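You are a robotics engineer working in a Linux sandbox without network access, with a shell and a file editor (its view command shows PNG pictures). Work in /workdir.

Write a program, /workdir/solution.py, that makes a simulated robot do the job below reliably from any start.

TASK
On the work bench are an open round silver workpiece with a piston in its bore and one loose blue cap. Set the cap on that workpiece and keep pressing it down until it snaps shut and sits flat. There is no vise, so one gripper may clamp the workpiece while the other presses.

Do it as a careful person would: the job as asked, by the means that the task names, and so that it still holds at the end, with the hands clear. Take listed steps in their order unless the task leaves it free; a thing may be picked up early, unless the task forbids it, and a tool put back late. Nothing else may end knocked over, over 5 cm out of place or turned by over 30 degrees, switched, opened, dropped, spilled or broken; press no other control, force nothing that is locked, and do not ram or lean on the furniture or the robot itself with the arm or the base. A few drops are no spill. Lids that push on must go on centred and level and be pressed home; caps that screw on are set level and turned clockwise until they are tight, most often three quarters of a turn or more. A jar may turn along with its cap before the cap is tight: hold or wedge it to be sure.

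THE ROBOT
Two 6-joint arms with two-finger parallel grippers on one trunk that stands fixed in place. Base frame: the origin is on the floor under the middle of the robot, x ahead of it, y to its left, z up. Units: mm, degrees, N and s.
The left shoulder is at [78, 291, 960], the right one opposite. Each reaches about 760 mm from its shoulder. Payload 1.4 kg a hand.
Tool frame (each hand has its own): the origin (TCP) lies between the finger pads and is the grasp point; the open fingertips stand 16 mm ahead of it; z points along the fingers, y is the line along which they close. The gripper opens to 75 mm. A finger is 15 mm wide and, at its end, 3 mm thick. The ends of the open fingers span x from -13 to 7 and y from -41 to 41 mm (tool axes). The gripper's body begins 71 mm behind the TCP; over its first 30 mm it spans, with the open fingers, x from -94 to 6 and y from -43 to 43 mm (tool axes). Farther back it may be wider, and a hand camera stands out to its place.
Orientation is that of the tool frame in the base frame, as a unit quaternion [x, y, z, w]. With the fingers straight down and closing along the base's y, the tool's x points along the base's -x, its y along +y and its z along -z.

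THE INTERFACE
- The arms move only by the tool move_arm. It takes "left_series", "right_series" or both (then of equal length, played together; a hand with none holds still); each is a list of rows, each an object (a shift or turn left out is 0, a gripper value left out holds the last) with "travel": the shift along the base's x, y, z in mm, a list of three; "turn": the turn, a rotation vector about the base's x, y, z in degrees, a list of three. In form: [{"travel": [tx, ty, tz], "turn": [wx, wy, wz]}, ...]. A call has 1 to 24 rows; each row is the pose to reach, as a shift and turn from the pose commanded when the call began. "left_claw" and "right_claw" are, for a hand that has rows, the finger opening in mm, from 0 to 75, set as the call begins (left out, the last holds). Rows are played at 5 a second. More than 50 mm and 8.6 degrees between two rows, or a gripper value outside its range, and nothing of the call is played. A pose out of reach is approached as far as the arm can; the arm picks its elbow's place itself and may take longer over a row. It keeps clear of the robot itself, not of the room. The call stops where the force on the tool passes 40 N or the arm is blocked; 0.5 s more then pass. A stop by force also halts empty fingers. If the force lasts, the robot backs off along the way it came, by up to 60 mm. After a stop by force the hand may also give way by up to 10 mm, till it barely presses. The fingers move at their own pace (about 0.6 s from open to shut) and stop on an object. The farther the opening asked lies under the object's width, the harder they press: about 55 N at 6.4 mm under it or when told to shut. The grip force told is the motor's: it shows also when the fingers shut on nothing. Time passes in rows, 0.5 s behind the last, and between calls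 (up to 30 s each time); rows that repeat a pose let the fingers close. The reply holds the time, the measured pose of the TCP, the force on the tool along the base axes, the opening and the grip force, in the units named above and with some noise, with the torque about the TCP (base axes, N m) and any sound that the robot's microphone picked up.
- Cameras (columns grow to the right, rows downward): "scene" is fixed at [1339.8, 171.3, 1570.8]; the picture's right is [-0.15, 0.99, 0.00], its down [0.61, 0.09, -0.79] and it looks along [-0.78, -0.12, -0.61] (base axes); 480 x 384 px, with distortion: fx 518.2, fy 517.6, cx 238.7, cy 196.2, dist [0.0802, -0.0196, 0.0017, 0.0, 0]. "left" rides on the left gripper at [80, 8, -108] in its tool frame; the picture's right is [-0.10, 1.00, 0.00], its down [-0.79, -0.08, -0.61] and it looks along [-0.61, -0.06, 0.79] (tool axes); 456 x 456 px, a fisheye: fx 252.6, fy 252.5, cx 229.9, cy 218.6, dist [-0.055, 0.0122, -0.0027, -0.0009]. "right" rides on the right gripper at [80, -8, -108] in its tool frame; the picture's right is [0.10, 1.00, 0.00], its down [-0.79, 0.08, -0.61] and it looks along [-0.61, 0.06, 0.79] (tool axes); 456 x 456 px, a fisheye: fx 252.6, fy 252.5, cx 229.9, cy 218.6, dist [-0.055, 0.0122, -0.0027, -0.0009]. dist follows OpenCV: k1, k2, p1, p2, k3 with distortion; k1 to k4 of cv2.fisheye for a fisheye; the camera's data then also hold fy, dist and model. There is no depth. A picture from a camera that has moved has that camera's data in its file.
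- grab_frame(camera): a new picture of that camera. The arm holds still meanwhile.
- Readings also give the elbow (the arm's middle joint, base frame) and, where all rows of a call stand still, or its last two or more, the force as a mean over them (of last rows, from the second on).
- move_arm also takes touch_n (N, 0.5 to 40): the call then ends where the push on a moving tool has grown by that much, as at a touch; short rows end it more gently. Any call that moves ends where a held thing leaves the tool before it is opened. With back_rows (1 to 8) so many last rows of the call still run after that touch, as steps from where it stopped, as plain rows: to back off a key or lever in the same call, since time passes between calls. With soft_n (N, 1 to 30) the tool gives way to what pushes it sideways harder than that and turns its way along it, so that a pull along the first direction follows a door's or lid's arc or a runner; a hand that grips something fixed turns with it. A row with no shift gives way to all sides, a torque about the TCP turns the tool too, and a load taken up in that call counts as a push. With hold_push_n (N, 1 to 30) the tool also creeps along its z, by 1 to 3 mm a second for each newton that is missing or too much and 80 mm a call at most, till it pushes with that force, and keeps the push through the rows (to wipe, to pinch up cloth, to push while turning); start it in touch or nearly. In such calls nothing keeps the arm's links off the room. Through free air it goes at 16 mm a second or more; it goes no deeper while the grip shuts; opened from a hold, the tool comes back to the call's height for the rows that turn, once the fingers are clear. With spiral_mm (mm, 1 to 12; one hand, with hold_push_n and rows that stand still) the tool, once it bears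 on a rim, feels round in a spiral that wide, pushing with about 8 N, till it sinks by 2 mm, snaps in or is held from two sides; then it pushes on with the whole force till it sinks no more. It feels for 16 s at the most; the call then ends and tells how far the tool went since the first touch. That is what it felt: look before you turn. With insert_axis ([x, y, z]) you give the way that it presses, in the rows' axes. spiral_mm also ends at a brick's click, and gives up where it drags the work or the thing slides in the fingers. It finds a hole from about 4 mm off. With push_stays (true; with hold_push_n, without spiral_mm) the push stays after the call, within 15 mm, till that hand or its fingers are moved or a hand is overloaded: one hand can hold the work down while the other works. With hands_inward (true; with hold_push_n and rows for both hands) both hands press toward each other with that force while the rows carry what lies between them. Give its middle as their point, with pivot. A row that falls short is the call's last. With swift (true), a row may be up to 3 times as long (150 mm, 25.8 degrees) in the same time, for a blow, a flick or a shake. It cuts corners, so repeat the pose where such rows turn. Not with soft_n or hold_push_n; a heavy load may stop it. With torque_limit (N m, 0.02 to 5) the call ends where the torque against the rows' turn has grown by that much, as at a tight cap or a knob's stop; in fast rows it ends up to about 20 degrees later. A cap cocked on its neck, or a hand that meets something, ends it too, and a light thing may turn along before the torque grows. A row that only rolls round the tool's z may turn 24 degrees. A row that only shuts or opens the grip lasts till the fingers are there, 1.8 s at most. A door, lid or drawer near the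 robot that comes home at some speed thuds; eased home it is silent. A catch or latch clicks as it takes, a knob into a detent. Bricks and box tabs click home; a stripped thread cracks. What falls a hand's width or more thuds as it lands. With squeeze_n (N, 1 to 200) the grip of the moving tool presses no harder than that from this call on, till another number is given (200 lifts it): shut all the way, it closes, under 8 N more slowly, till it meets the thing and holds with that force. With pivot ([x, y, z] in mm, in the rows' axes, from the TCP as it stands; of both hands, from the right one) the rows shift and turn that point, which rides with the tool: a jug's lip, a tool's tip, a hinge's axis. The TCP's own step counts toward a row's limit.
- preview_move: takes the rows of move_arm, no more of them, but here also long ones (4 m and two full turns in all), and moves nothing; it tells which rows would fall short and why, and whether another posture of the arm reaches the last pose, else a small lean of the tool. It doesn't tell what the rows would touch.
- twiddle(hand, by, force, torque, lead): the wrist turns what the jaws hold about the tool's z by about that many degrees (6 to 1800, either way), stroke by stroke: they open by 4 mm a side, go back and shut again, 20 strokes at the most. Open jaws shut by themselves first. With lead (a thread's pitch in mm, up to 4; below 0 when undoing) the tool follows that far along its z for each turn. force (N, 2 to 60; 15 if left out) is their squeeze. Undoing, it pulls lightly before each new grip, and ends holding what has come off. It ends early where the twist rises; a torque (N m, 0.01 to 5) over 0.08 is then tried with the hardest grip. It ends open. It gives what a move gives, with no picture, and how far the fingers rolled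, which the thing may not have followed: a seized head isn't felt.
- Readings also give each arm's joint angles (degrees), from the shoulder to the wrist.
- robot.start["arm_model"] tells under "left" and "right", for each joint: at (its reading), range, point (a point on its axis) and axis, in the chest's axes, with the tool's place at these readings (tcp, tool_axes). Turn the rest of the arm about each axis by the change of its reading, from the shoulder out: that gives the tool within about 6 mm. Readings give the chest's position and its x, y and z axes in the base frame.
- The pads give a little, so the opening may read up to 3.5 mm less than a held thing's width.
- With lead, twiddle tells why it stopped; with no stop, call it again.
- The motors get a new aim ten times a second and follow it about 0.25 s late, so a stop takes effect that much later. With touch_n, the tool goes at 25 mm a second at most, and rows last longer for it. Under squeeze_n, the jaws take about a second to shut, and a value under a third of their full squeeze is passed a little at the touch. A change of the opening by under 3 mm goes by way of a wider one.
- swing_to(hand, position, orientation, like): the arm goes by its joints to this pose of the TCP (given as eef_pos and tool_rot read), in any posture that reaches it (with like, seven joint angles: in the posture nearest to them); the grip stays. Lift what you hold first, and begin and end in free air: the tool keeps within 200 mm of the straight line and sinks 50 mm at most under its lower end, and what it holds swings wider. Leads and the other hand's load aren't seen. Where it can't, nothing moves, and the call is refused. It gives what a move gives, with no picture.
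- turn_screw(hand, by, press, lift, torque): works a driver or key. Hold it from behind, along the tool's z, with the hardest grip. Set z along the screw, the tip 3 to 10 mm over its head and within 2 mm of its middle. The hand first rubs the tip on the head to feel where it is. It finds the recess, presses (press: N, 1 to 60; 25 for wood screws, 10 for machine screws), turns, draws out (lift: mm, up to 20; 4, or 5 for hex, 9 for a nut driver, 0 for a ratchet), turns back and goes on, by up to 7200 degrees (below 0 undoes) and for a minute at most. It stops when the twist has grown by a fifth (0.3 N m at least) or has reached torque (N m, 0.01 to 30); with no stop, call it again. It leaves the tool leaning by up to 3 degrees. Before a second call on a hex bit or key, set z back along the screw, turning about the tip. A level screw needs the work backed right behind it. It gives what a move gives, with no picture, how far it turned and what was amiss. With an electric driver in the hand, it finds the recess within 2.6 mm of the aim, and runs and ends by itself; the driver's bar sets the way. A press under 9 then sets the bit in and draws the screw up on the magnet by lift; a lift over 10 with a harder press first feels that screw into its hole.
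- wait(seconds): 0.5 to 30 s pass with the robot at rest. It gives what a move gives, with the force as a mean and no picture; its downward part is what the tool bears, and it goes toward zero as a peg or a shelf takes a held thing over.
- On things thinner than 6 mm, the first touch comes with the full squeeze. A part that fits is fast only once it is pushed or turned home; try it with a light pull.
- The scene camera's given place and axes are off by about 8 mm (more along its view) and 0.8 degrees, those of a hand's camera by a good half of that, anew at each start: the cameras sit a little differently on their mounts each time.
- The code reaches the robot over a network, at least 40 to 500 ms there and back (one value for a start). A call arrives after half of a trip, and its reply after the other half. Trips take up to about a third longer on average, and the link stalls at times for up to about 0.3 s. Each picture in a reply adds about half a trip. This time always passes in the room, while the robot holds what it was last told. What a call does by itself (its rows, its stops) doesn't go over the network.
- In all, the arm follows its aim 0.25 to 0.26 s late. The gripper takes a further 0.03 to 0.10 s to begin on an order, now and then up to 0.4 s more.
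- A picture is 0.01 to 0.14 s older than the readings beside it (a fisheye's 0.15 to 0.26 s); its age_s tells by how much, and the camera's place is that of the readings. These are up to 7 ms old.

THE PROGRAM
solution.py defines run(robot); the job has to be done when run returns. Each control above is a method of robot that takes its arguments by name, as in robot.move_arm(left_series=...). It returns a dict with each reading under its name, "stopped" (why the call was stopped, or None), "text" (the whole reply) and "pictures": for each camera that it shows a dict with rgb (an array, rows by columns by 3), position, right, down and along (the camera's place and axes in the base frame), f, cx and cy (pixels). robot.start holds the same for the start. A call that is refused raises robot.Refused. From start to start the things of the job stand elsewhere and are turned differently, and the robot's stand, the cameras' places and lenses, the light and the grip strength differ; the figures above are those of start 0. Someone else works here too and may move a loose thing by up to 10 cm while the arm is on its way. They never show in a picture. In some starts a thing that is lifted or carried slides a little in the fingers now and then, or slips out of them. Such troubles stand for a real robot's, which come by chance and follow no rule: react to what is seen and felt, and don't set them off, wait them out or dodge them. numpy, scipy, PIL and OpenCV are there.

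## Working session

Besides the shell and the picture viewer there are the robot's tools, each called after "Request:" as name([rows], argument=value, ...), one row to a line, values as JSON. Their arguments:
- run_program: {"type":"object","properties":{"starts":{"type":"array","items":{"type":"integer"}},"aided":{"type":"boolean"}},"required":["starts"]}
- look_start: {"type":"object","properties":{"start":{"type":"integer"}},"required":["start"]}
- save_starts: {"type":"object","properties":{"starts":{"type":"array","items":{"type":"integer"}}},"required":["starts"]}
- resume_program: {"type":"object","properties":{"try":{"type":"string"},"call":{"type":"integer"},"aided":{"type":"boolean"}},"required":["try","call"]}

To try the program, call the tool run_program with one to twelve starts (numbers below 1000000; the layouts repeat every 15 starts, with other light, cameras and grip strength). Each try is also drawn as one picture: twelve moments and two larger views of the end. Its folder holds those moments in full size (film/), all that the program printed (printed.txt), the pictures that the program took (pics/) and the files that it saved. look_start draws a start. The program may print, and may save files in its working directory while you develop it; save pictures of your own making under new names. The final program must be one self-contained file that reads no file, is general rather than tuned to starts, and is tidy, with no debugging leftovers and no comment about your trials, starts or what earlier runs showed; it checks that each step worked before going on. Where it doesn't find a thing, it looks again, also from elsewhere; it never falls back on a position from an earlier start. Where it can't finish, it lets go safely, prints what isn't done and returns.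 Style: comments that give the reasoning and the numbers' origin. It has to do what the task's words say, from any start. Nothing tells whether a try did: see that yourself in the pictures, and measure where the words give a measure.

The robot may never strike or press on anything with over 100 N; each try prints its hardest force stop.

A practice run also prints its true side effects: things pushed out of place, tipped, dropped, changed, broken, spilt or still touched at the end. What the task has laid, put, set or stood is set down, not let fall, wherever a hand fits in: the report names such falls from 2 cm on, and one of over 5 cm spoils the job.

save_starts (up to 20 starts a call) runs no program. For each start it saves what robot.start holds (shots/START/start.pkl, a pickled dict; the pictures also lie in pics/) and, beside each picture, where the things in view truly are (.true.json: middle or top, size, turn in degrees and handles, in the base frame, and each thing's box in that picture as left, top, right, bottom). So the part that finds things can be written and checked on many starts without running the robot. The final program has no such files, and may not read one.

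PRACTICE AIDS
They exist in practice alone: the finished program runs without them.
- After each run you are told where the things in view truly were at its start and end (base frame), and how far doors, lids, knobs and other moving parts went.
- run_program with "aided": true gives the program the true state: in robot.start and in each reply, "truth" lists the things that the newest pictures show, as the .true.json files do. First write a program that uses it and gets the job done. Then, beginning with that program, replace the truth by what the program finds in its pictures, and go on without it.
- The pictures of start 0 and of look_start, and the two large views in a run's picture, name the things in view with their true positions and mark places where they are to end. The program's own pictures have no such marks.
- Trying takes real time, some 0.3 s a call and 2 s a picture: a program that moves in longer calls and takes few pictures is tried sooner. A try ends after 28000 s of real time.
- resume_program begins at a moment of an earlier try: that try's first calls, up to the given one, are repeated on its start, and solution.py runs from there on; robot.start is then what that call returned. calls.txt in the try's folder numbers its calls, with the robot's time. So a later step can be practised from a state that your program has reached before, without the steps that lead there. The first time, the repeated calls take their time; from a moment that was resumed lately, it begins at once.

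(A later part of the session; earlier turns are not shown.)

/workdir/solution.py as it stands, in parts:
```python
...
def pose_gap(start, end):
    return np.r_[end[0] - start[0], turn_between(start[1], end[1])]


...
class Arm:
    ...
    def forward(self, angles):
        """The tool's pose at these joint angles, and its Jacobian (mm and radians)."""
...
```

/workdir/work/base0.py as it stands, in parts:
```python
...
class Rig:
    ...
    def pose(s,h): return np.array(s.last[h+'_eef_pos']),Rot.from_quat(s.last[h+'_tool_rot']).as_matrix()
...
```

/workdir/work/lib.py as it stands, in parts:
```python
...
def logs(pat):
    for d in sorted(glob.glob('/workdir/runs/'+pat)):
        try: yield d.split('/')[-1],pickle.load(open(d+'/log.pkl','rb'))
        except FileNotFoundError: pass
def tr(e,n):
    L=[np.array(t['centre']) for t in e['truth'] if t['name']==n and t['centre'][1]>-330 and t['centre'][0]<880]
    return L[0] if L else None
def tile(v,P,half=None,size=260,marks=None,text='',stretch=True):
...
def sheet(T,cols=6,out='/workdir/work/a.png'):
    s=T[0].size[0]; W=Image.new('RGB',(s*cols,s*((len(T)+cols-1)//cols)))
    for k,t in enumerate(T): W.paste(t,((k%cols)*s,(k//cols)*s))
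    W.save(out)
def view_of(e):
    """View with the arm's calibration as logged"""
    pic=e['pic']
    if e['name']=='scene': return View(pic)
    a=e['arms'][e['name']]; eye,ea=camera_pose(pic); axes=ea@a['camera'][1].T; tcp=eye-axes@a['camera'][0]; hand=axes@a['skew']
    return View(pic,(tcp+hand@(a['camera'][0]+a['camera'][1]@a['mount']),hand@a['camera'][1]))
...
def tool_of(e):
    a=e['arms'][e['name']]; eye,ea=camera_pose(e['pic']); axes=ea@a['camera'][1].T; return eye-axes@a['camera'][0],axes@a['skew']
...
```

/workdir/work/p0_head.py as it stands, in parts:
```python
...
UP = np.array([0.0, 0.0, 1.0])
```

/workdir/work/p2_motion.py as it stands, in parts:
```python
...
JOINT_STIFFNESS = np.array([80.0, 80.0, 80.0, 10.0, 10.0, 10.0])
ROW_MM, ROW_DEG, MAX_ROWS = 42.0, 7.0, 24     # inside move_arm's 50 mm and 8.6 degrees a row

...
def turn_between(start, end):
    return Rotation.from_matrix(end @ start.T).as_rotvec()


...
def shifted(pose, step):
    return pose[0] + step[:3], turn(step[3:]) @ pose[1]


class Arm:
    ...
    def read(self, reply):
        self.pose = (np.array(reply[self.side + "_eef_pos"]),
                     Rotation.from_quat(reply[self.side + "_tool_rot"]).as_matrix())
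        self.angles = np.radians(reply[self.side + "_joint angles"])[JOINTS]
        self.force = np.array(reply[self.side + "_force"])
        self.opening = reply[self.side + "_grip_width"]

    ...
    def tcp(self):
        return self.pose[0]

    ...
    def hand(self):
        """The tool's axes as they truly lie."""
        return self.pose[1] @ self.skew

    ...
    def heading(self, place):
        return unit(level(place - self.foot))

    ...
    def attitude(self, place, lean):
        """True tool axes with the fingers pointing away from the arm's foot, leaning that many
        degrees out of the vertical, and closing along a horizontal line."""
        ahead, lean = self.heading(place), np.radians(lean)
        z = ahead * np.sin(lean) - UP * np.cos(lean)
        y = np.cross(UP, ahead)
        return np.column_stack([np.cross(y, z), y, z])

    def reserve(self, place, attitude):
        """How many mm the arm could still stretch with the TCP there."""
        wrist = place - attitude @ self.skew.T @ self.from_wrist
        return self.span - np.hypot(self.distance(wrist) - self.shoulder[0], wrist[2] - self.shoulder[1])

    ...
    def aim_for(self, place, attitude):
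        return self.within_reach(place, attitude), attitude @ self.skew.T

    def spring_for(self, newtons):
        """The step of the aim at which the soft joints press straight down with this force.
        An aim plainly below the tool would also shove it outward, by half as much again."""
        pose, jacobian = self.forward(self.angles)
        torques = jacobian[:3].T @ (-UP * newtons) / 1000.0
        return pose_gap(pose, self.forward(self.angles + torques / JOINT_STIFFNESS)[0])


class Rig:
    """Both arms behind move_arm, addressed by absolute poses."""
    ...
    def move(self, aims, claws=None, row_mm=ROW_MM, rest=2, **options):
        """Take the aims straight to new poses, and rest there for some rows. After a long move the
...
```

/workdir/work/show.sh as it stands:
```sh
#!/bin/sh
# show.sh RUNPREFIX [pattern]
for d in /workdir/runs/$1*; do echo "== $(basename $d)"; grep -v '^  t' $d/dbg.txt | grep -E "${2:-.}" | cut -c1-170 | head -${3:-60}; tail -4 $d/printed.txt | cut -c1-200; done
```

View /workdir/work/a.png

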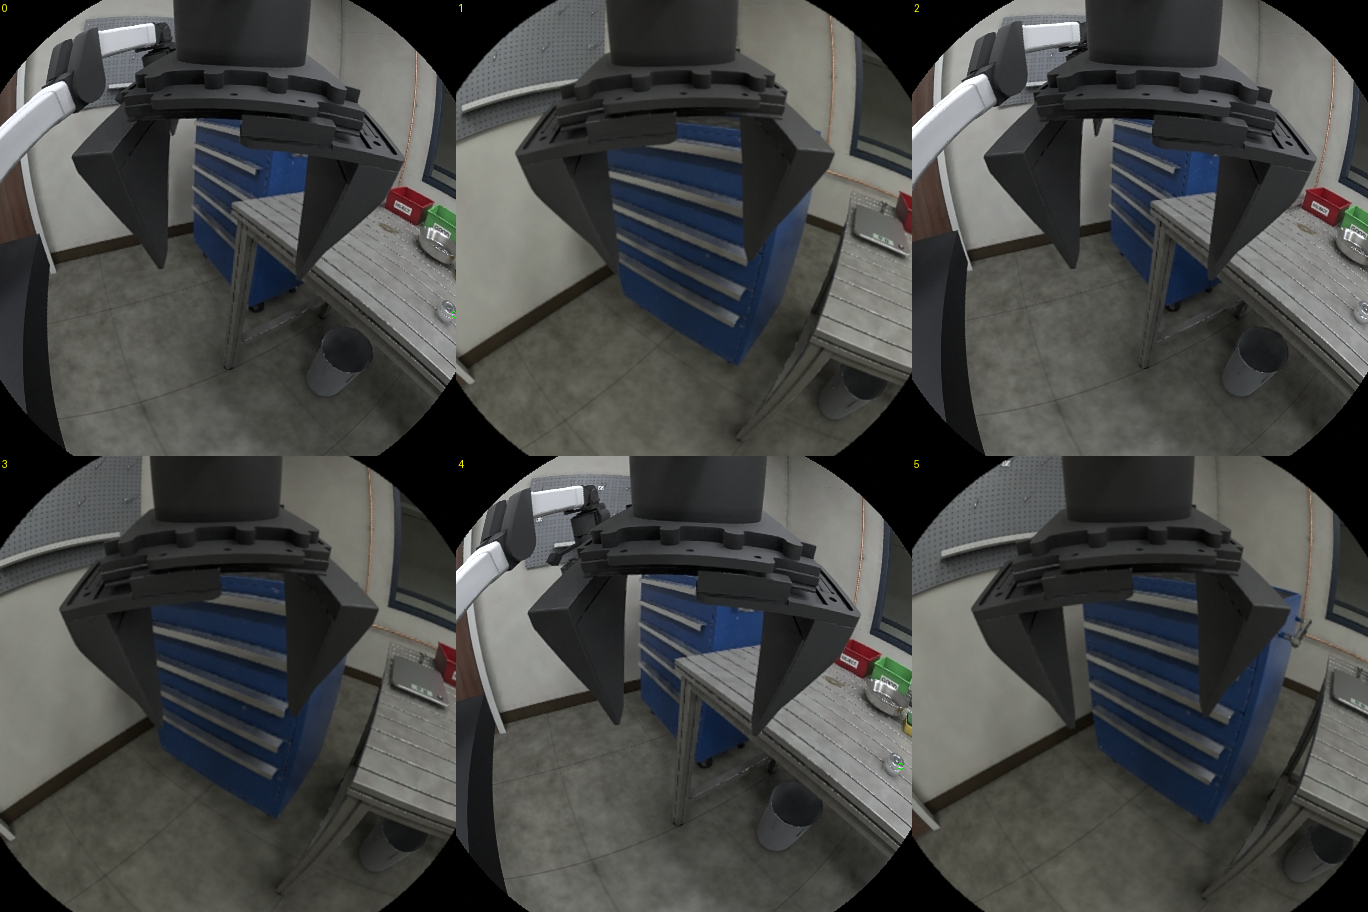

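```bash
cd /workdir/work; for s in 29 41 45 48; do sh show.sh 031_start$s "sag|depth|offset|landed|drawn|pressed|setback|spot|final|!!" 70 | awk '/held/{d=$NF; next} {print $0 "  | d " d}' | cut -c1-150; done; grep -B7 -A1 "pic 7\]" ../runs/031_start25/dbg.txt | cut -c1-130
```

```text
== 031_start29  | d 
sag [-1.2  0.1 -0.6]  | d 
sag [-0.3  0.3 -0.1]  | d 8.1
offset [-7.3 -1.  10.4] TRUE [-5.5 -1.5 10. ] tilt 6 W [683.  50.]  | d 6.1
offset [-7.5 -0.   5.7] TRUE [-5.8 -0.1  5. ] tilt 6 W [683.  50.]  | d 6.1
[pic 12] landed [-7.5 -1.1  1. ] Fz 2.9 TRUE [-5.  -0.6  0. ] tilt 1 W [683.  50.]  | d 8.1
[pic 13] drawn [3.5 0.4 0.3] Fz 3.9 TRUE [ 0.9 -0.5 -1. ] tilt 1 W [687.  52.]  | d 8.1
!!  ['heard: snap']  | d 8.1
pressed 13 True gap -0.2 tilt 1.1 [ 3.9 -0.5 -3.2] Fz 2.6 TRUE [ 0.  0. -3.] tilt 0 W [687.  52.]  | d 6.0
[pic 15] final [688.9  62.4 828.4] [-0.6 -0.4] 0.91 gap 0.0 3.57 TRUE [ 0.  0. -3.] tilt 0 W [688.  52.]  | d 6.0
Done: the cap has snapped shut and sits flat.  | d 6.0
== 031_start41  | d 
!!  ['right hand out of reach, approached as far as the arm can: row 1 (row 1: the arm is stretched; short by 4.0 mm and 0.0 degrees)']  | d 
sag [1.7 0.2 4. ]  | d 
[pic 5] !! setback the cap is not in the fingers  | d 
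sag [-1.2 -0.3 -0.2]  | d 
spot [649.4  36.8 791.2]  | d 6.6
!!  ['right hand out of reach, approached as far as the arm can: row 11 (row 11: joint 4 at its end (1 is at the shoulder); short by 4.0 mm and 1.0 de
sag [-1.4  0.7 -0.3]  | d 6.6
offset [-11.1   1.3  12.5] TRUE [-12.    1.4  12. ] tilt 1 W [700.  92.]  | d 7.5
offset [-7.3  1.5  7.8] TRUE [-7.9  1.7  8. ] tilt 1 W [700.  92.]  | d 7.4
offset [-7.1  1.2  5.5] TRUE [-7.9  1.7  6. ] tilt 1 W [700.  92.]  | d 7.4
offset [-7.5  1.3  5. ] TRUE [-7.9  1.6  5. ] tilt 1 W [700.  92.]  | d 7.5
offset [-7.8  1.2  4.6] TRUE [-8.8  1.3  5. ] tilt 1 W [700.  92.]  | d 7.5
[pic 20] landed [-7.   1.7 -0.1] Fz 3.3 TRUE [-7.9  1.6  1. ] tilt 1 W [700.  92.]  | d 7.5
[pic 21] drawn [-0.3  0.9 -2.2] Fz 3.7 TRUE [ 0.  0. -1.] tilt 0 W [699.  94.]  | d 7.5
!!  ['heard: snap']  | d 7.5
pressed 13 True gap 0.1 tilt 0.8 [-0.9  1.7 -3.5] Fz 3.0 TRUE [ 0.  0. -3.] tilt 0 W [700.  94.]  | d 7.4
[pic 23] final [705.5  92.6 814.3] [-0.4 -0.8] 0.95 gap -0.1 2.10 TRUE [ 0.  0. -3.] tilt 0 W [700.  94.]  | d 7.4
Done: the cap has snapped shut and sits flat.  | d 7.4
== 031_start45  | d 
sag [-5.1 -2.9 -1.8]  | d 
spot [653.2  20.  783.5]  | d 7.9
sag [-1.6  0.3 -1.1]  | d 7.9
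offset [-8.5 -0.2 16.8] TRUE [-9.5  0.1 17. ] tilt 1 W [656. 100.]  | d 6.8
offset [-7.2  0.6  7.1] TRUE [-7.6  0.7  7. ] tilt 0 W [656. 100.]  | d 6.8
[pic 13] landed [-5.7  0.2 -0.5] Fz 1.3 TRUE [-5.7  1.3  1. ] tilt 1 W [656. 100.]  | d 6.8
[pic 14] drawn [-0.3 -0.1 -3.2] Fz 3.3 TRUE [ 1.   0.3 -1. ] tilt 0 W [655. 101.]  | d 6.8
!!  ['heard: snap']  | d 6.8
pressed 13 True gap -0.6 tilt 0.9 [-1.2 -0.5 -3.8] Fz 1.5 TRUE [ 0.  0. -3.] tilt 0 W [656. 101.]  | d 6.4
[pic 16] final [660.7 103.  819.4] [-0.5 -0.6] 0.92 gap -0.2 2.49 TRUE [ 0.  0. -3.] tilt 0 W [656. 101.]  | d 6.4
Done: the cap has snapped shut and sits flat.  | d 6.4
== 031_start48  | d 
sag [-2.1 -1.4 -0.2]  | d 
offset [-9.3  1.7 15.3] TRUE [-8.3  2.1 15. ] tilt 1 W [573.  50.]  | d 6.0
offset [-9.7  1.1  7.1] TRUE [-7.5  1.5  5. ] tilt 1 W [573.  50.]  | d 6.0
offset [-6.7  1.5  7.6] TRUE [-4.7  2.   6. ] tilt 1 W [573.  50.]  | d 6.1
offset [-8.   1.2  6.8] TRUE [-5.3  1.2  6. ] tilt 1 W [573.  50.]  | d 6.1
offset [-8.5  1.2  7.6] TRUE [-5.3  1.2  6. ] tilt 1 W [573.  50.]  | d 6.0
[pic 12] landed [-5.6  1.4  0.5] Fz 3.4 TRUE [-1.7  1.1  0. ] tilt 0 W [573.  50.]  | d 6.0
!!  ['heard: snap']  | d 6.0
[pic 13] drawn [-4.5  0.7 -2.6] Fz 2.0 TRUE [ 0.  0. -3.] tilt 1 W [571.  50.]  | d 6.0
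pressed 13 True gap -0.1 tilt 0.4 [-4.6  1.6 -2.1] Fz 3.2 TRUE [ 0.  0. -3.] tilt 0 W [571.  50.]  | d 6.0
[pic 15] final [575.1  51.8 820.4] [-0.1  0. ] 0.96 gap -0.1 2.02 TRUE [ 0.  0. -3.] tilt 0 W [571.  50.]  | d 6.0
Done: the cap has snapped shut and sits flat.  | d 6.0
  t 82.7 r at [ 712.8 -134.7  814.1] err [0.4 0.2 9.5] [-0.  -0.8  0.1] F [-3.1  0.   1.8] w 65.6 q3 52
  t 84.0 r at [ 712.1 -134.4  809.2] err [-0.9  0.4  6.3] [-0.1 -0.3  0.2] F [-7.1 -2.2  1.7] w 65.6 q3 52
  t 85.3 r at [ 713.3 -134.5  809.4] err [-0.9  0.4  5.3] [-0.  -0.5  0.1] F [-6.3 -2.3  1.8] w 65.6 q3 52
  t 86.8 r at [ 713.9 -134.8  810.5] err [-0.5  0.2  3.3] [-0.  -0.5  0.1] F [-3.1 -1.   0.1] w 65.6 q3 52
grip miss [ 0.4 -0.2 -0.7]
  t 89.0 r at [ 716.6 -133.7  816.2] err [2.2 1.3 7.7] [ 0.3 -1.   0.1] F [5.7 0.6 0.6] w 16.6 q3 50
sag [3.1 0.9 5. ]
[pic 7] !! setback the cap is not in the fingers
  t 90.8 r at [ 715.1 -134.4  814.1] err [1.9 0.3 3.3] [ 0.1 -0.7 -0. ] F [1.3 1.  0.4] w 0.0 q3 51
```

```bash
cd /workdir/work; grep -v "^  t" ../runs/031_start25/dbg.txt | sed -n 4,22p | cut -c1-170; grep -A12 "pic 4\]" ../runs/031_start41/dbg.txt | cut -c1-140;  grep -B4 -A3 "pic 5\]" ../runs/031_start41/dbg.txt | cut -c1-140; cat > t31.py <<'E'
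from lib import *
T=[]
for a in sys.argv[1:]:
    run,idx=a.split(':'); L=list(logs(run))[0][1]
    for i in map(int,idx.split(',')):
        e=L[i]; v=view_of(e); tcp,hand=tool_of(e); print(run,i,tr(e,'cap'),tcp)
        T.append(tile(v,tcp+hand@[6,0,16],half=90,size=330,text='%s %d'%(run,i),stretch=False))
sheet(T,4)
E
python3 t31.py 031_start25:4,5,6,7 031_start41:4,5,8,9
```

```text
[pic 2] cap [ 731.3 -122.3  794.2] [11.3  2.8] 1.00 skew [0. 0. 0.] TRUE [ -45.8 -122.3  -25. ] tilt 0 W [723.   0.]
work [726.1   6.2 812.5] 0.69 
lean least 50.5 wanted 64.0 to place 64.0
[pic 3] cap [ 717.4 -133.   802.5] [-1.7 -0.1] 1.00 skew [0. 0. 0.] TRUE [ -44.6 -122.8  -25. ] tilt 0 W [723.   0.]
lean least 44.5 wanted 62.5 to place 62.5
[pic 4] cap [ 717.1 -134.   801.8] [-0.4 -0.1] 0.96 skew [-0.2  1.7  0.3] TRUE [ -44.5 -122.8  -25. ] tilt 0 W [723.   0.]
lean least 44.5 wanted 62.0 to place 62.0
grip miss [0.7 0.2 1.4]
sag [ 0.5 -0.3  1.7]
[pic 5] held [ 3.3  0.2 13.1] [1.1 0.3] 0.80 depth 3.9
[pic 6] cap [ 720.  -132.9  802.1] [ 1.2 -0.1] 0.88 skew [-0.2  2.   0.3] TRUE [ -44.8 -123.8  -25. ] tilt 0 W [723.   0.]
lean least 46.5 wanted 63.0 to place 63.0
grip miss [ 0.4 -0.2 -0.7]
sag [3.1 0.9 5. ]
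[pic 7] !! setback the cap is not in the fingers
[pic 8] cap [ 712.4 -126.6  791.3] [12.   2.8] 1.00 skew [ 0.   0.9 -0. ] TRUE [ -60.3 -121.6  -25. ] tilt 0 W [723.   0.]
work [723.    5.4 808. ] 0.72 
lean least 44.5 wanted 62.0 to place 62.0
[pic 9] cap [ 702.6 -133.6  800.5] [-0.8  0.2] 1.00 skew [ 0.   0.9 -0. ] TRUE [ -59.5 -122.   -25. ] tilt 0 W [723.   0.]
[pic 4] cap [717.6 -76.6 807.6] [-0.2 -0.2] 0.98 skew [ 0.7  2.2 -0.9] TRUE [ -45.9 -166.1  -25. ] tilt 0 W [700.  92.]
lean least 48.5 wanted 49.0 to place 72.0
  t 38.4 r at [706.4 -79.1 810.7] err [ -5.3  -0.4 -14.4] [-0.7  1.   0.2] F [10.9  4.2 -2.4] w 66.2 q3 35
  t 40.0 r at [713.3 -77.5 832.2] err [-2.6  0.9  1.1] [-0.  -1.   0.2] F [2.2 0.8 0.9] w 66.2 q3 32
  t 41.4 r at [707.5 -80.  813. ] err [ -7.1  -0.6 -13.8] [-0.5  0.7  0.1] F [ 7.4  3.7 -0.9] w 66.2 q3 34
  t 43.0 r at [715.1 -78.1 836.1] err [-2.9  0.2  3.3] [ 0.1 -0.9  0.1] F [-9.4 -2.5 -0.1] w 66.2 q3 29
  t 44.7 r at [708.4 -80.3 810.8] err [ -6.9  -1.5 -16. ] [-0.4  1.1  0.1] F [ 7.6  2.8 -0.7] w 66.2 q3 33
  t 46.3 r at [717.4 -77.5 839.4] err [-0.5  0.   6.6] [ 0.3 -1.4  0.2] F [-10.1  -2.5   1.5] w 66.2 q3 28
  t 47.9 r at [707.1 -80.8 810.6] err [ -6.2  -2.3 -16.2] [-0.5  1.   0.1] F [ 9.6  2.9 -0.6] w 66.2 q3 35
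  t 49.5 r at [716.6 -77.1 840.5] err [-0.4 -0.3  7.7] [ 0.3 -1.6  0.3] F [-9.9 -2.6  1. ] w 66.2 q3 30
  t 51.1 r at [707.  -80.6 809.4] err [ -6.1  -2.5 -17.4] [-0.6  1.   0.2] F [ 9.   2.7 -1.7] w 66.2 q3 35
  t 52.8 r at [717.  -76.5 843.3] err [ 0.2  0.1 10.5] [ 0.5 -1.9  0.3] F [-9.7 -2.9  1.4] w 66.2 q3 30
  t 54.4 r at [706.2 -80.7 809.2] err [ -6.4  -2.4 -17.6] [-0.6  1.   0.2] F [ 9.8  3.5 -2.5] w 66.2 q3 36
  t 80.9 r at [711.  -79.6 815.7] err [-4.4 -2.2 -6.7] [-0.1 -0.1  0.2] F [-3.5 -1.2  0.1] w 66.2 q3 34
grip miss [-0.7 -0.9 -1.4]
  t 85.3 r at [713.4 -78.5 821.1] err [-2.  -1.1 -1.3] [ 0.1 -0.6  0. ] F [3.5 1.4 0.3] w 0.0 q3 32
sag [1.7 0.2 4. ]
[pic 5] !! setback the cap is not in the fingers
  t 87.0 r at [714.  -78.2 821. ] err [3.8 1.1 4.1] [ 0.7 -2.3  0. ] F [9.9 3.6 0.6] w 0.0 q3 38
  t 89.5 r at [714.1 -77.4 819.9] err [3.9 1.9 3. ] [ 0.7 -2.4  0. ] F [ 2.8  0.6 -0.9] w 65.3 q3 38
  t 93.1 r at [708.7 -79.9 861.8] err [ -5.4  -2.5 -18.1] [-0.3  1.1 -0. ] F [-1.4  0.1 -2. ] w 65.3 q3 35
031_start25 4 [ 710. -130.  791.] [ 710.6 -135.1  832.9]
031_start25 5 [ 710. -131.  792.] [ 710.6 -135.8  812.9]
031_start25 6 [ 710. -131.  791.] [ 710.6 -135.7  812.9]
031_start25 7 [ 698. -133.  791.] [ 715.9 -134.   816. ]
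031_start41 4 [710. -80. 791.] [711.9 -75.6 840.1]
031_start41 5 [710. -80. 792.] [712.7 -78.4 822.1]
031_start41 8 [710. -80. 791.] [706.4 -78.5 839.1]
031_start41 9 [709. -80. 792.] [705.9 -77.2 814.4]
```

View /workdir/work/a.png

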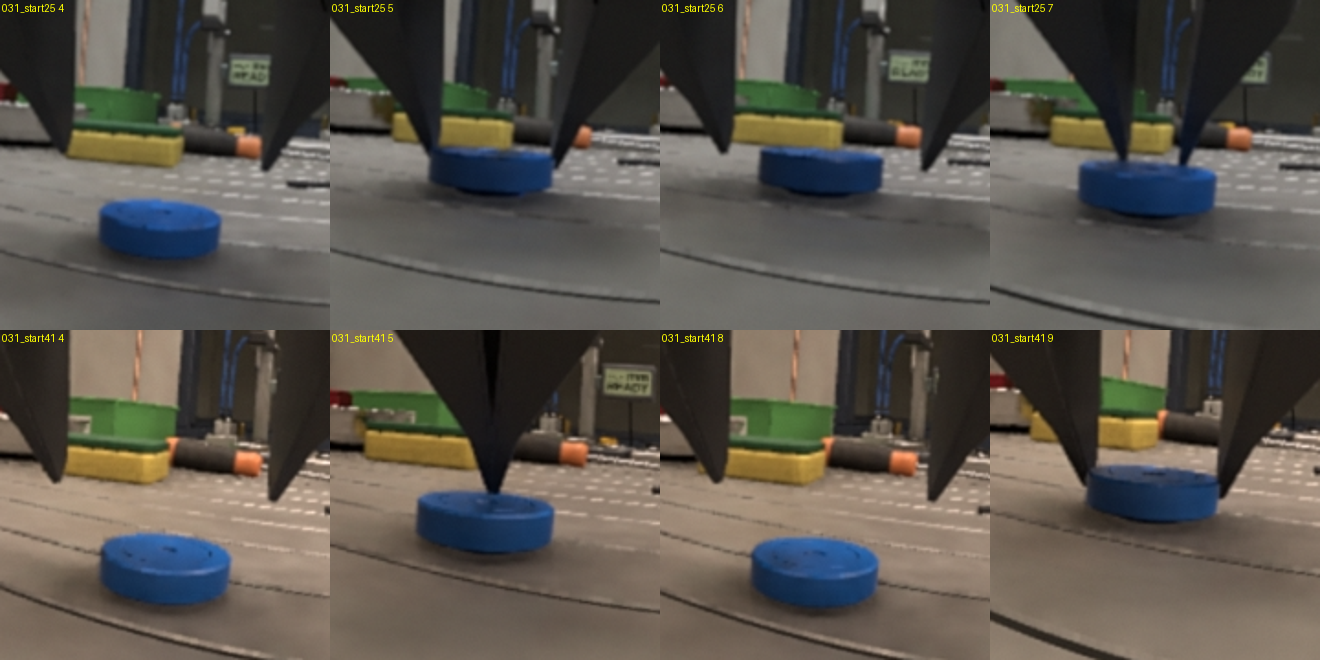

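```bash
cd /workdir; grep -n "grab_frame" runs/031_start41/calls.txt | head -6 | tr '\n' ' '; grep -A1 -B8 "pic 3\]" runs/031_start41/dbg.txt | cut -c1-130; cat > work/x6.py <<'E'

def revive(robot, start, side):
    class R:
        def __getattr__(s, k): return getattr(robot, k)
    r = R(); r.start = pickle.load(open('/workdir/shots/%d/start.pkl' % start, 'rb'))
    rig = Rig(r); arm = [a for a in rig.arms if a.side == side][0]
    arm.read(robot.wait(seconds=0.5)); return rig, arm

def run(robot):
    rig, arm = revive(robot, 41, 'right')
    arm.aim = shifted(arm.pose, -np.r_[ERR[:3], np.radians(ERR[3:])])
    h = arm.heading(arm.tcp); B = np.array([h, np.cross(UP, h), UP])
    rig.move({arm: (arm.aim[0] - h * 4, arm.aim[1])}, row_mm=1.0)
    for name, d in (('z', UP), ('r', h)):
        for size, row in ((6, 3.0), (6, 1.0), (6, 0.3), (2, 2.0), (2, 0.5), (2, 0.1)):
            out = []
            for sign in (1, -1, -1, 1):
                p = arm.tcp
                rig.move({arm: (arm.aim[0] + sign * size * d, arm.aim[1])}, row_mm=row, loaded=True)
                m = B @ (arm.tcp - p); out.append('%+d: r %+5.1f z %+5.1f (e %+5.1f)' % (sign * size, m[0], m[2], arm.tcp[2] - arm.aim[0][2]))
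            print(name, row, ' | '.join(out))
E
```

```text
2:2 4.3 s grab_frame 3:3 4.7 s grab_frame 6:6 15.3 s grab_frame 16:16 31.3 s grab_frame 19:19 36.4 s grab_frame 49:49 85.4 s grab_frame   t 22.4 r at [714.9 -72.7 836.4] err [ -2.7  -1.6 -10.1] [-0.5  1.2 -0.2] F [ 5.3  2.1 -0.9] w 66.2 q3 29
  t 24.1 r at [721.4 -70.  858.6] err [ 1.  -0.1  6.1] [ 0.1 -0.5 -0.2] F [-4.9 -1.3  1.2] w 66.2 q3 18
  t 25.5 r at [714.4 -72.7 829.3] err [ -3.7  -1.8 -19.5] [-0.8  2.  -0.1] F [11.7  3.9 -1.4] w 66.2 q3 25
  t 27.1 r at [717.8 -71.5 840.7] err [ -3.6  -1.8 -14.1] [-0.5  1.4 -0.1] F [ 0.8 -0.7 -4. ] w 66.2 q3 14
  t 28.8 r at [716.8 -72.  844.7] err [ -5.1  -2.5 -16.1] [-0.6  1.5 -0.2] F [ 0.5 -0.6 -3.8] w 66.2 q3 14
  t 29.6 r at [716.8 -72.  844.7] err [ -6.5  -3.2 -20.7] [-0.6  1.5 -0.2] F [ 1.6  0.6 -2.7] w 66.2 q3 14
!!  ['right hand out of reach, approached as far as the arm can: row 1 (row 1: the arm is stretched; short by 4.0 mm and 0.0 degre
  t 31.2 r at [717.2 -71.8 853.6] err [ -7.4  -3.6 -17.8] [-0.4  1.1 -0.2] F [ 1.1  0.  -2.5] w 66.2 q3 14
[pic 3] cap [718.2 -72.8 806.9] [-1.7 -1.7] 1.00 skew [0. 0. 0.] TRUE [ -46.7 -165.8  -25. ] tilt 0 W [700.  92.]
work [705.   98.5 818.6] 0.53 
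```

Request:
save_starts(starts=[41])

```text
shots/41: start.pkl, pics/000_scene.true.json, pics/000_right.true.json, pics/000_left.true.json
```

```bash
cd /workdir; grep -B1 "pic 4\]" runs/031_start41/dbg.txt | cut -c1-130 | head -1; E=$(grep -B1 "pic 4\]" runs/031_start41/dbg.txt | head -1 | sed 's/.*err \[\([^]]*\)\] \[\([^]]*\)\].*/\1 \2/'); (cat work/p[0-5]_*.py work/dev.py work/x6.py; echo "ERR=np.array('$E'.split(),float)") > solution.py; tail -1 solution.py
```

```text
  t 36.3 r at [712.6 -75.6 838.9] err [-4.3 -0.8 -3.5] [-0.3 -0.1 -0. ] F [-7.9 -2.  -1.1] w 66.2 q3 24
ERR=np.array('-4.3 -0.8 -3.5 -0.3 -0.1 -0. '.split(),float)
```

Request:
resume_program(try="031_start41", call=19)

```text
start 41: the program ran to its end; ended at 173 s after 50 calls; force stops 0; side effects: none; picture: runs/033_start41/film.png
truly, at the start (base frame, mm): capped workpiece middle [700.0, 92.0, 797.0], turned -90.0 degrees; fitted piston middle [700.0, 92.0, 800.0], turned -170.0 degrees
truly, at the end (base frame, mm): capped workpiece middle [700.0, 92.0, 797.0], turned -90.0 degrees; cap middle [710.0, -80.0, 791.0], turned -90.0 degrees; fitted piston middle [700.0, 92.0, 800.0], turned -170.0 degrees; hex key middle [910.0, -160.0, 787.0], turned -70.0 degrees; sponge middle [920.0, 62.0, 801.0]; piston middle [912.0, -278.0, 798.0], turned -90.0 degrees; piston middle [926.0, -314.0, 798.0], turned -90.0 degrees; cross screwdriver middle [1030.0, -48.0, 800.0], turned -86.0 degrees; piston middle [972.0, -284.0, 798.0], turned -90.0 degrees; piston tray middle [945.0, -330.0, 793.0], turned -90.0 degrees; piston middle [909.0, -370.0, 798.0], turned -90.0 degrees; steel parts dish middle [955.0, 192.0, 806.0], turned -90.0 degrees; piston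 middle [977.0, -345.0, 798.0], turned -90.0 degrees; piston middle [951.0, -376.0, 798.0], turned -90.0 degrees
z 3.0 +6: r  -0.8 z  +3.8 (e -18.5) | -6: r  +0.1 z  -2.8 (e -15.3) | -6: r  +1.0 z  -2.5 (e -11.8) | +6: r  -0.0 z  +3.6 (e -14.2)
z 1.0 +6: r  +2.2 z +13.3 (e  -6.9) | -6: r  -2.3 z  -9.5 (e -10.4) | -6: r  +0.3 z  -4.9 (e  -9.3) | +6: r  +0.5 z  +4.3 (e -11.0)
z 0.3 +6: r  +0.9 z  +6.8 (e -10.2) | -6: r  -1.2 z  -5.5 (e  -9.7) | -6: r  +0.1 z  -4.4 (e  -8.1) | +6: r  +1.7 z  +7.3 (e  -6.8)
z 2.0 +2: r  -0.8 z  +0.5 (e  -8.3) | -2: r  -0.0 z  -2.6 (e  -8.9) | -2: r  -0.1 z  -0.1 (e  -7.0) | +2: r  -0.3 z  +1.1 (e  -7.9)
z 0.5 +2: r  +0.9 z  +2.9 (e  -7.0) | -2: r  +0.1 z  -0.2 (e  -5.2) | -2: r  -1.5 z  -6.3 (e  -9.5) | +2: r  +0.5 z  +2.9 (e  -8.6)
z 0.1 +2: r  -0.0 z  +0.8 (e  -9.8) | -2: r  +0.4 z  +1.1 (e  -6.7) | -2: r  +1.4 z  +2.6 (e  -2.1) | +2: r  -1.2 z  -3.4 (e  -7.5)
r 3.0 +6: r  +6.6 z  +6.8 (e  -0.7) | -6: r  -7.8 z -17.3 (e -18.0) | -6: r  -8.4 z  +0.0 (e -18.0) | +6: r +11.0 z +20.6 (e  +2.6)
r 1.0 +6: r  +4.8 z  -3.7 (e  -1.1) | -6: r  -7.0 z -11.1 (e -12.2) | -6: r  -8.2 z  -5.2 (e -17.4) | +6: r +11.0 z +20.0 (e  +2.6)
r 0.3 +6: r  +5.3 z  +1.1 (e  +3.7) | -6: r  -9.8 z -20.3 (e -16.6) | -6: r  -5.8 z  -1.0 (e -17.6) | +6: r +10.2 z +20.1 (e  +2.5)
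r 2.0 +2: r  +1.2 z  -0.8 (e  +1.7) | -2: r  -3.3 z -11.1 (e  -9.4) | -2: r  -5.6 z -11.7 (e -21.1) | +2: r  +4.2 z +12.5 (e  -8.6)
r 0.5 +2: r  +5.3 z +11.6 (e  +3.0) | -2: r  -5.4 z -18.2 (e -15.2) | -2: r  -3.6 z  -2.6 (e -17.8) | +2: r  +6.9 z +19.0 (e  +1.2)
r 0.1 +2: r  +2.5 z  +1.4 (e  +2.6) | -2: r  -6.7 z -19.0 (e -16.4) | -2: r  -2.1 z  -0.1 (e -16.5) | +2: r  +4.2 z +11.9 (e  -4.6)
```

```bash
cd /workdir; python3 - <<'E'
s=open('work/x6.py').read()
s=s[:s.index('def run(')]+'''
def solve(arm, pose):
    bias = pose_gap(arm.forward(arm.angles)[0], arm.pose); q = arm.angles.copy()
    for _ in range(20):
        at, J = arm.forward(q)
        q = q + np.clip(np.linalg.solve(J, pose_gap(shifted(at, bias), pose)), -0.05, 0.05)
    return q

def run(robot):
    rig, arm = revive(robot, 41, 'right')
    arm.aim = shifted(arm.pose, -np.r_[ERR[:3], np.radians(ERR[3:])])
    print('model', pose_gap(arm.forward(arm.angles)[0], arm.pose), 'span', arm.span)
    h = arm.heading(arm.tcp)
    rig.move({arm: (arm.aim[0] - h * 4 + UP * 15, arm.aim[1])}, row_mm=2.0)
    for j, size in ((1, 0.4), (2, 0.4), (3, 0.8), (0, 0.15), (4, 0.4)):
        E = []; P = []; p0 = arm.tcp
        for sign in [1] * 4 + [-1] * 7 + [1] * 3:
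            q = solve(arm, arm.aim); dq = np.eye(6)[j] * np.radians(size * sign)
            rig.move({arm: shifted(arm.aim, pose_gap(arm.forward(q)[0], arm.forward(q + dq)[0]))}, loaded=True)
            E.append(np.degrees(arm.angles - solve(arm, arm.aim))); P.append((arm.tcp - p0) @ np.array([h, np.cross(UP, h), UP]).T)
        E, P = np.array(E), np.array(P)
        print('joint', j, 'step', size, 'lever', np.linalg.norm(arm.forward(arm.angles)[1][:3, j]).round())
        for k in sorted({j, 1, 2, 3} if j in (1, 2, 3) else {j}): print('   e%d' % k, E[:, k])
        print('   mm', P[:, 2] if j in (1, 2, 3) else P[:, 1])
'''
open('work/x6.py','w').write(s)
E
(cat work/p[0-5]_*.py work/dev.py work/x6.py; echo "ERR=np.array('-4.3 -0.8 -3.5 -0.3 -0.1 -0.'.split(),float)") > solution.py
```

```text
(no output)
```

Request:
resume_program(try="031_start41", call=19)

```text
start 41: the program ran to its end; ended at 126 s after 72 calls; force stops 0; side effects: none; picture: runs/034_start41/film.png
truly, at the start (base frame, mm): capped workpiece middle [700.0, 92.0, 797.0], turned -90.0 degrees; fitted piston middle [700.0, 92.0, 800.0], turned -170.0 degrees
truly, at the end (base frame, mm): capped workpiece middle [700.0, 92.0, 797.0], turned -90.0 degrees; cap middle [710.0, -80.0, 791.0], turned -90.0 degrees; fitted piston middle [700.0, 92.0, 800.0], turned -170.0 degrees; hex key middle [910.0, -160.0, 787.0], turned -70.0 degrees; sponge middle [920.0, 62.0, 801.0]; piston middle [912.0, -278.0, 798.0], turned -90.0 degrees; piston middle [926.0, -314.0, 798.0], turned -90.0 degrees; cross screwdriver middle [1030.0, -48.0, 800.0], turned -86.0 degrees; piston middle [972.0, -284.0, 798.0], turned -90.0 degrees; piston tray middle [945.0, -330.0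, 793.0], turned -90.0 degrees; piston middle [909.0, -370.0, 798.0], turned -90.0 degrees; steel parts dish middle [955.0, 192.0, 806.0], turned -90.0 degrees; piston middle [977.0, -345.0, 798.0], turned -90.0 degrees; piston middle [951.0, -376.0, 798.0], turned -90.0 degrees
model [-0.1  0.4  0.5  0.   0.   0. ] span 516.3015049579892
joint 1 step 0.4 lever 677.0
   e1 [-5.1 -2.2 -3.2 -2.2 -8.9 -8.2 -9.1 -5.7 -5.7 -5.7 -5.7 -5.7 -6.1 -8.1]
   e2 [14.9 11.5 11.5 10.9 11.5 11.5 11.5  5.7  5.7  7.4  7.8  5.7 11.5 11.5]
   e3 [ -7.6  -4.1  -4.6  -3.5  -9.7  -9.6 -10.3  -5.7  -5.7  -5.7  -5.7  -5.7  -8.9 -10.6]
   mm [-1.3  8.4  1.5  1.9  6.7  4.1  8.2 22.4 24.1 21.2 27.5 29.3 15.1  7.7]
joint 2 step 0.4 lever 445.0
   e1 [-6.2 -2.7 -8.5 -5.7 -7.7 -5.2 -3.5 -1.3 -3.2 -5.7 -3.8 -5.7 -5.7 -3.7]
   e2 [11.5 11.2 11.5  5.7 11.6 11.5  5.7  5.7  5.7  5.7 11.5  5.7  5.7 11.5]
   e3 [ -7.8  -4.8 -10.2  -5.7  -9.5  -9.3  -5.6  -3.2  -5.6  -5.7  -6.6  -5.7  -5.7  -6.9]
   mm [ 7.4  3.8 -1.6 -0.9 -0.1 -1.6 -3.1  6.2  0.6 18.   8.3 16.4 18.7 -7.9]
joint 3 step 0.8 lever 244.0
   e1 [-9.  -6.2 -8.9 -8.5 -2.5 -8.7 -9.1 -8.  -5.7 -5.7  2.8 -5.7 -5.7 -5.7]
   e2 [11.5 11.5 11.5 11.8 10.7 11.5 11.5 11.5  8.7  6.3  5.7  5.7 10.4  5.7]
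   e3 [-10.7  -8.3 -10.7 -10.5  -4.9 -11.  -11.1 -10.3  -5.7  -5.7  -0.9  -5.7  -6.4  -5.7]
   mm [ 7.7 19.5  9.4  3.4 -2.9  9.5 10.8  9.1 15.  19.8 10.  15.2 10.  18.6]
joint 0 step 0.15 lever 691.0
   e0 [ 0.  -0.1 -0.2 -0.2 -0.1 -0.   0.1  0.1  0.2  0.3  0.2  0.1  0.  -0.1]
   mm [ 1.2  2.2  2.9  4.1  3.6  2.8  2.   0.8 -0.1 -1.3 -3.6 -3.  -2.2 -1.6]
joint 4 step 0.4 lever 166.0
   e4 [-0.4 -0.3 -0.2 -0.3 -0.   0.1  0.1  0.4  0.5  0.6  0.2 -0.2 -0.4 -0.1]
   mm [-0.3 -1.1 -2.  -3.4 -3.4 -1.7 -1.3 -0.5  0.9  1.8  3.5  3.3  2.3  1.7]
```

```bash
cd /workdir; python3 - <<'E'
s=open('work/p2_motion.py').read()
def rep(a,b):
    global s
    assert s.count(a)==1,a
    s=s.replace(a,b)
rep('''    def spring_for(self, newtons):''','''    def gentle_step(self, shift):
        """The step of the aim that shifts the TCP so with the least motion of the joints, at the
        cost of a little lean. At a fixed lean, 1 mm outward has shoulder and elbow work against each
        other by up to 10 mm, which turns into height as soon as one of them sticks."""
        (tcp, axes), jacobian = self.forward(self.angles)
        levers = np.diag(np.maximum(np.linalg.norm(jacobian[:3], axis=0), 100.0))
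        turning = np.array([[2000.0], [LEAN_COST], [2000.0]]) * (axes.T @ jacobian[3:])      # mm a radian
        terms = np.vstack([30 * jacobian[:3], levers, turning])
        return jacobian @ np.linalg.lstsq(terms, np.r_[30 * shift, np.zeros(9)], rcond=None)[0]

    def spring_for(self, newtons):''')
rep('''ROW_MM, ROW_DEG''','''LEAN_COST = 200.0
ROW_MM, ROW_DEG''')
open('work/p2_motion.py','w').write(s)
s=open('work/x6.py').read()
s=s[:s.index('def solve(')]+'''
def go2(self, arm, place, attitude, within, gain):
    place, axes = arm.aim_for(place, attitude)
    if np.linalg.norm(place - arm.tcp) > 12: self.move({arm: (place, axes)}, row_mm=5.0)
    h = arm.heading(arm.tcp); out = []
    for n in range(12):
        miss = place - arm.tcp
        out.append('%+.1f/%+.1f' % (-miss @ h, -miss[2]))
        if np.linalg.norm(miss[:2]) < within[0] and abs(miss[2]) < within[1]: break
        self.move({arm: shifted(arm.aim, arm.gentle_step(np.clip(gain * miss, -6, 6)))}, row_mm=3.0)
    print('  ', n, ' '.join(out), 'lean %+.1f' % -np.degrees(turn_between(axes, arm.pose[1]) @ axes[:, 1]), 'q3 %.0f' % np.degrees(arm.angles[2]))

def run(robot):
    rig, arm = revive(robot, 41, 'right')
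    arm.aim = shifted(arm.pose, -np.r_[ERR[:3], np.radians(ERR[3:])])
    P = np.array([711.5, -78, 850.]); h = arm.heading(P)
    for lean, gain in ((49, 0.8), (52, 0.8), (52, 1.1)):
        print('lean', lean, 'gain', gain, 'reserve', arm.reserve(P, arm.attitude(P, lean)))
        att = arm.attitude(P, lean)
        for k in range(2):
            rig.move({arm: arm.aim_for(P + UP * 40 - h * 30 * k, att)}, claws={arm: 66})
            go2(rig, arm, P + UP * 20, att, (3, 4), gain)
            go2(rig, arm, P + UP * 8 + h * 2, att, (1, 3.5), gain)
            go2(rig, arm, P + h * 2, att, (1.5, 1.6), gain)
            p = arm.tcp; rig.move({arm: arm.aim}, claws={arm: 38}, rest=6); print('   creep', arm.tcp - p, 'e', arm.tcp - arm.aim[0])
'''
open('work/x6.py','w').write(s)
E
(cat work/p[0-5]_*.py work/dev.py work/x6.py; echo "ERR=np.array('-4.3 -0.8 -3.5 -0.3 -0.1 -0.'.split(),float)") > solution.py
```

```text
(no output)
```

Request:
resume_program(try="031_start41", call=19)

```text
start 41: the program ran to its end; ended at 187 s after 92 calls; force stops 0; side effects: none; picture: runs/035_start41/film.png
truly, at the start (base frame, mm): capped workpiece middle [700.0, 92.0, 797.0], turned -90.0 degrees; fitted piston middle [700.0, 92.0, 800.0], turned -170.0 degrees
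truly, at the end (base frame, mm): capped workpiece middle [700.0, 92.0, 797.0], turned -90.0 degrees; cap middle [710.0, -80.0, 791.0], turned -90.0 degrees; fitted piston middle [700.0, 92.0, 800.0], turned -170.0 degrees; hex key middle [910.0, -160.0, 787.0], turned -70.0 degrees; sponge middle [920.0, 62.0, 801.0]; piston middle [912.0, -278.0, 798.0], turned -90.0 degrees; piston middle [926.0, -314.0, 798.0], turned -90.0 degrees; cross screwdriver middle [1030.0, -48.0, 800.0], turned -86.0 degrees; piston middle [972.0, -284.0, 798.0], turned -90.0 degrees; piston tray middle [945.0, -330.0, 793.0], turned -90.0 degrees; piston middle [909.0, -370.0, 798.0], turned -90.0 degrees; steel parts dish middle [955.0, 192.0, 806.0], turned -90.0 degrees; piston middle [977.0, -345.0, 798.0], turned -90.0 degrees; piston middle [951.0, -376.0, 798.0], turned -90.0 degrees
lean 49 gain 0.8 reserve -5.836170503597714
   3 -3.0/+7.8 -2.0/-4.5 -0.2/-9.9 +0.9/+0.8 lean +1.4 q3 33
   1 -3.7/+1.4 +0.2/-0.0 lean +1.1 q3 33
   11 -1.1/+8.0 -1.4/+2.6 +1.5/+4.6 +0.1/-3.1 +0.2/-2.7 -0.9/-3.7 -0.8/-1.8 +1.2/+5.4 -1.8/-6.1 +0.2/+2.6 +0.3/+2.5 +1.1/+2.9 lean +0.5 q3 34
   creep [1.6 0.  4.9] e [-3.2 -1.  -0.4]
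   0 -2.1/+2.9 lean +1.0 q3 34
   1 -2.9/+5.4 -0.5/-2.7 lean +0.8 q3 32
   9 -1.9/+5.3 -0.3/-4.2 -1.1/-4.1 -1.0/-3.8 +0.3/+4.2 +0.6/+4.1 -2.8/-9.9 +1.5/+3.9 -0.7/-5.7 +0.7/+0.9 lean +1.3 q3 33
   creep [ 0.7  0.2 -0.1] e [-3.5 -1.4 -9.1]
lean 52 gain 0.8 reserve 5.0693214072681485
   3 -9.9/+1.9 -2.6/+10.0 +1.4/+14.9 -1.0/-0.1 lean +1.2 q3 34
   1 -2.3/+2.4 -0.9/-0.4 lean +0.8 q3 32
   7 -2.1/+7.6 -1.4/-3.1 +0.3/+2.8 +0.5/+2.6 -1.0/-4.0 +0.8/+2.3 -0.2/-3.4 +0.2/+1.5 lean +1.2 q3 32
   creep [0.1 0.  0. ] e [-2.5 -0.8 -0.8]
   0 -2.3/+2.9 lean +0.7 q3 34
   2 -2.1/+6.2 -2.4/-1.1 +0.5/+1.0 lean +1.2 q3 32
   4 -0.7/+9.0 +0.2/+3.1 +1.2/+2.9 -1.5/-6.5 +0.7/-0.4 lean +1.2 q3 32
   creep [0.1 0.1 0. ] e [-2.1 -0.5  1.3]
lean 52 gain 1.1 reserve 5.0693214072681485
   4 -8.4/+5.9 -1.0/+13.9 -0.1/+10.8 +1.6/+7.4 -1.6/-3.9 lean +0.8 q3 34
   3 -3.7/+8.1 +1.4/+3.8 -1.3/-4.6 +0.7/+0.1 lean +1.5 q3 34
   11 -0.5/+8.1 +0.1/+8.1 -1.1/-1.9 +2.0/+3.0 -0.6/-3.2 -0.5/-2.1 -0.9/-1.8 +0.8/-2.2 -0.8/-5.3 -0.6/+2.7 +0.8/+5.1 +0.3/-1.9 lean +1.5 q3 34
   creep [-0.7  0.   0.1] e [-3.9 -1.2 -8.8]
   0 -2.8/+2.3 lean +0.9 q3 35
   4 -3.2/+4.4 +1.7/-1.8 -1.2/-7.2 -1.4/-5.6 +0.4/-1.8 lean +1.0 q3 32
   4 -0.8/+6.2 -0.3/+6.9 +1.8/+8.3 +0.8/+1.8 -0.1/-0.8 lean +1.1 q3 32
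   creep [-1.8 -1.2 -7.4] e [-3.4 -1.6 -5.4]
```

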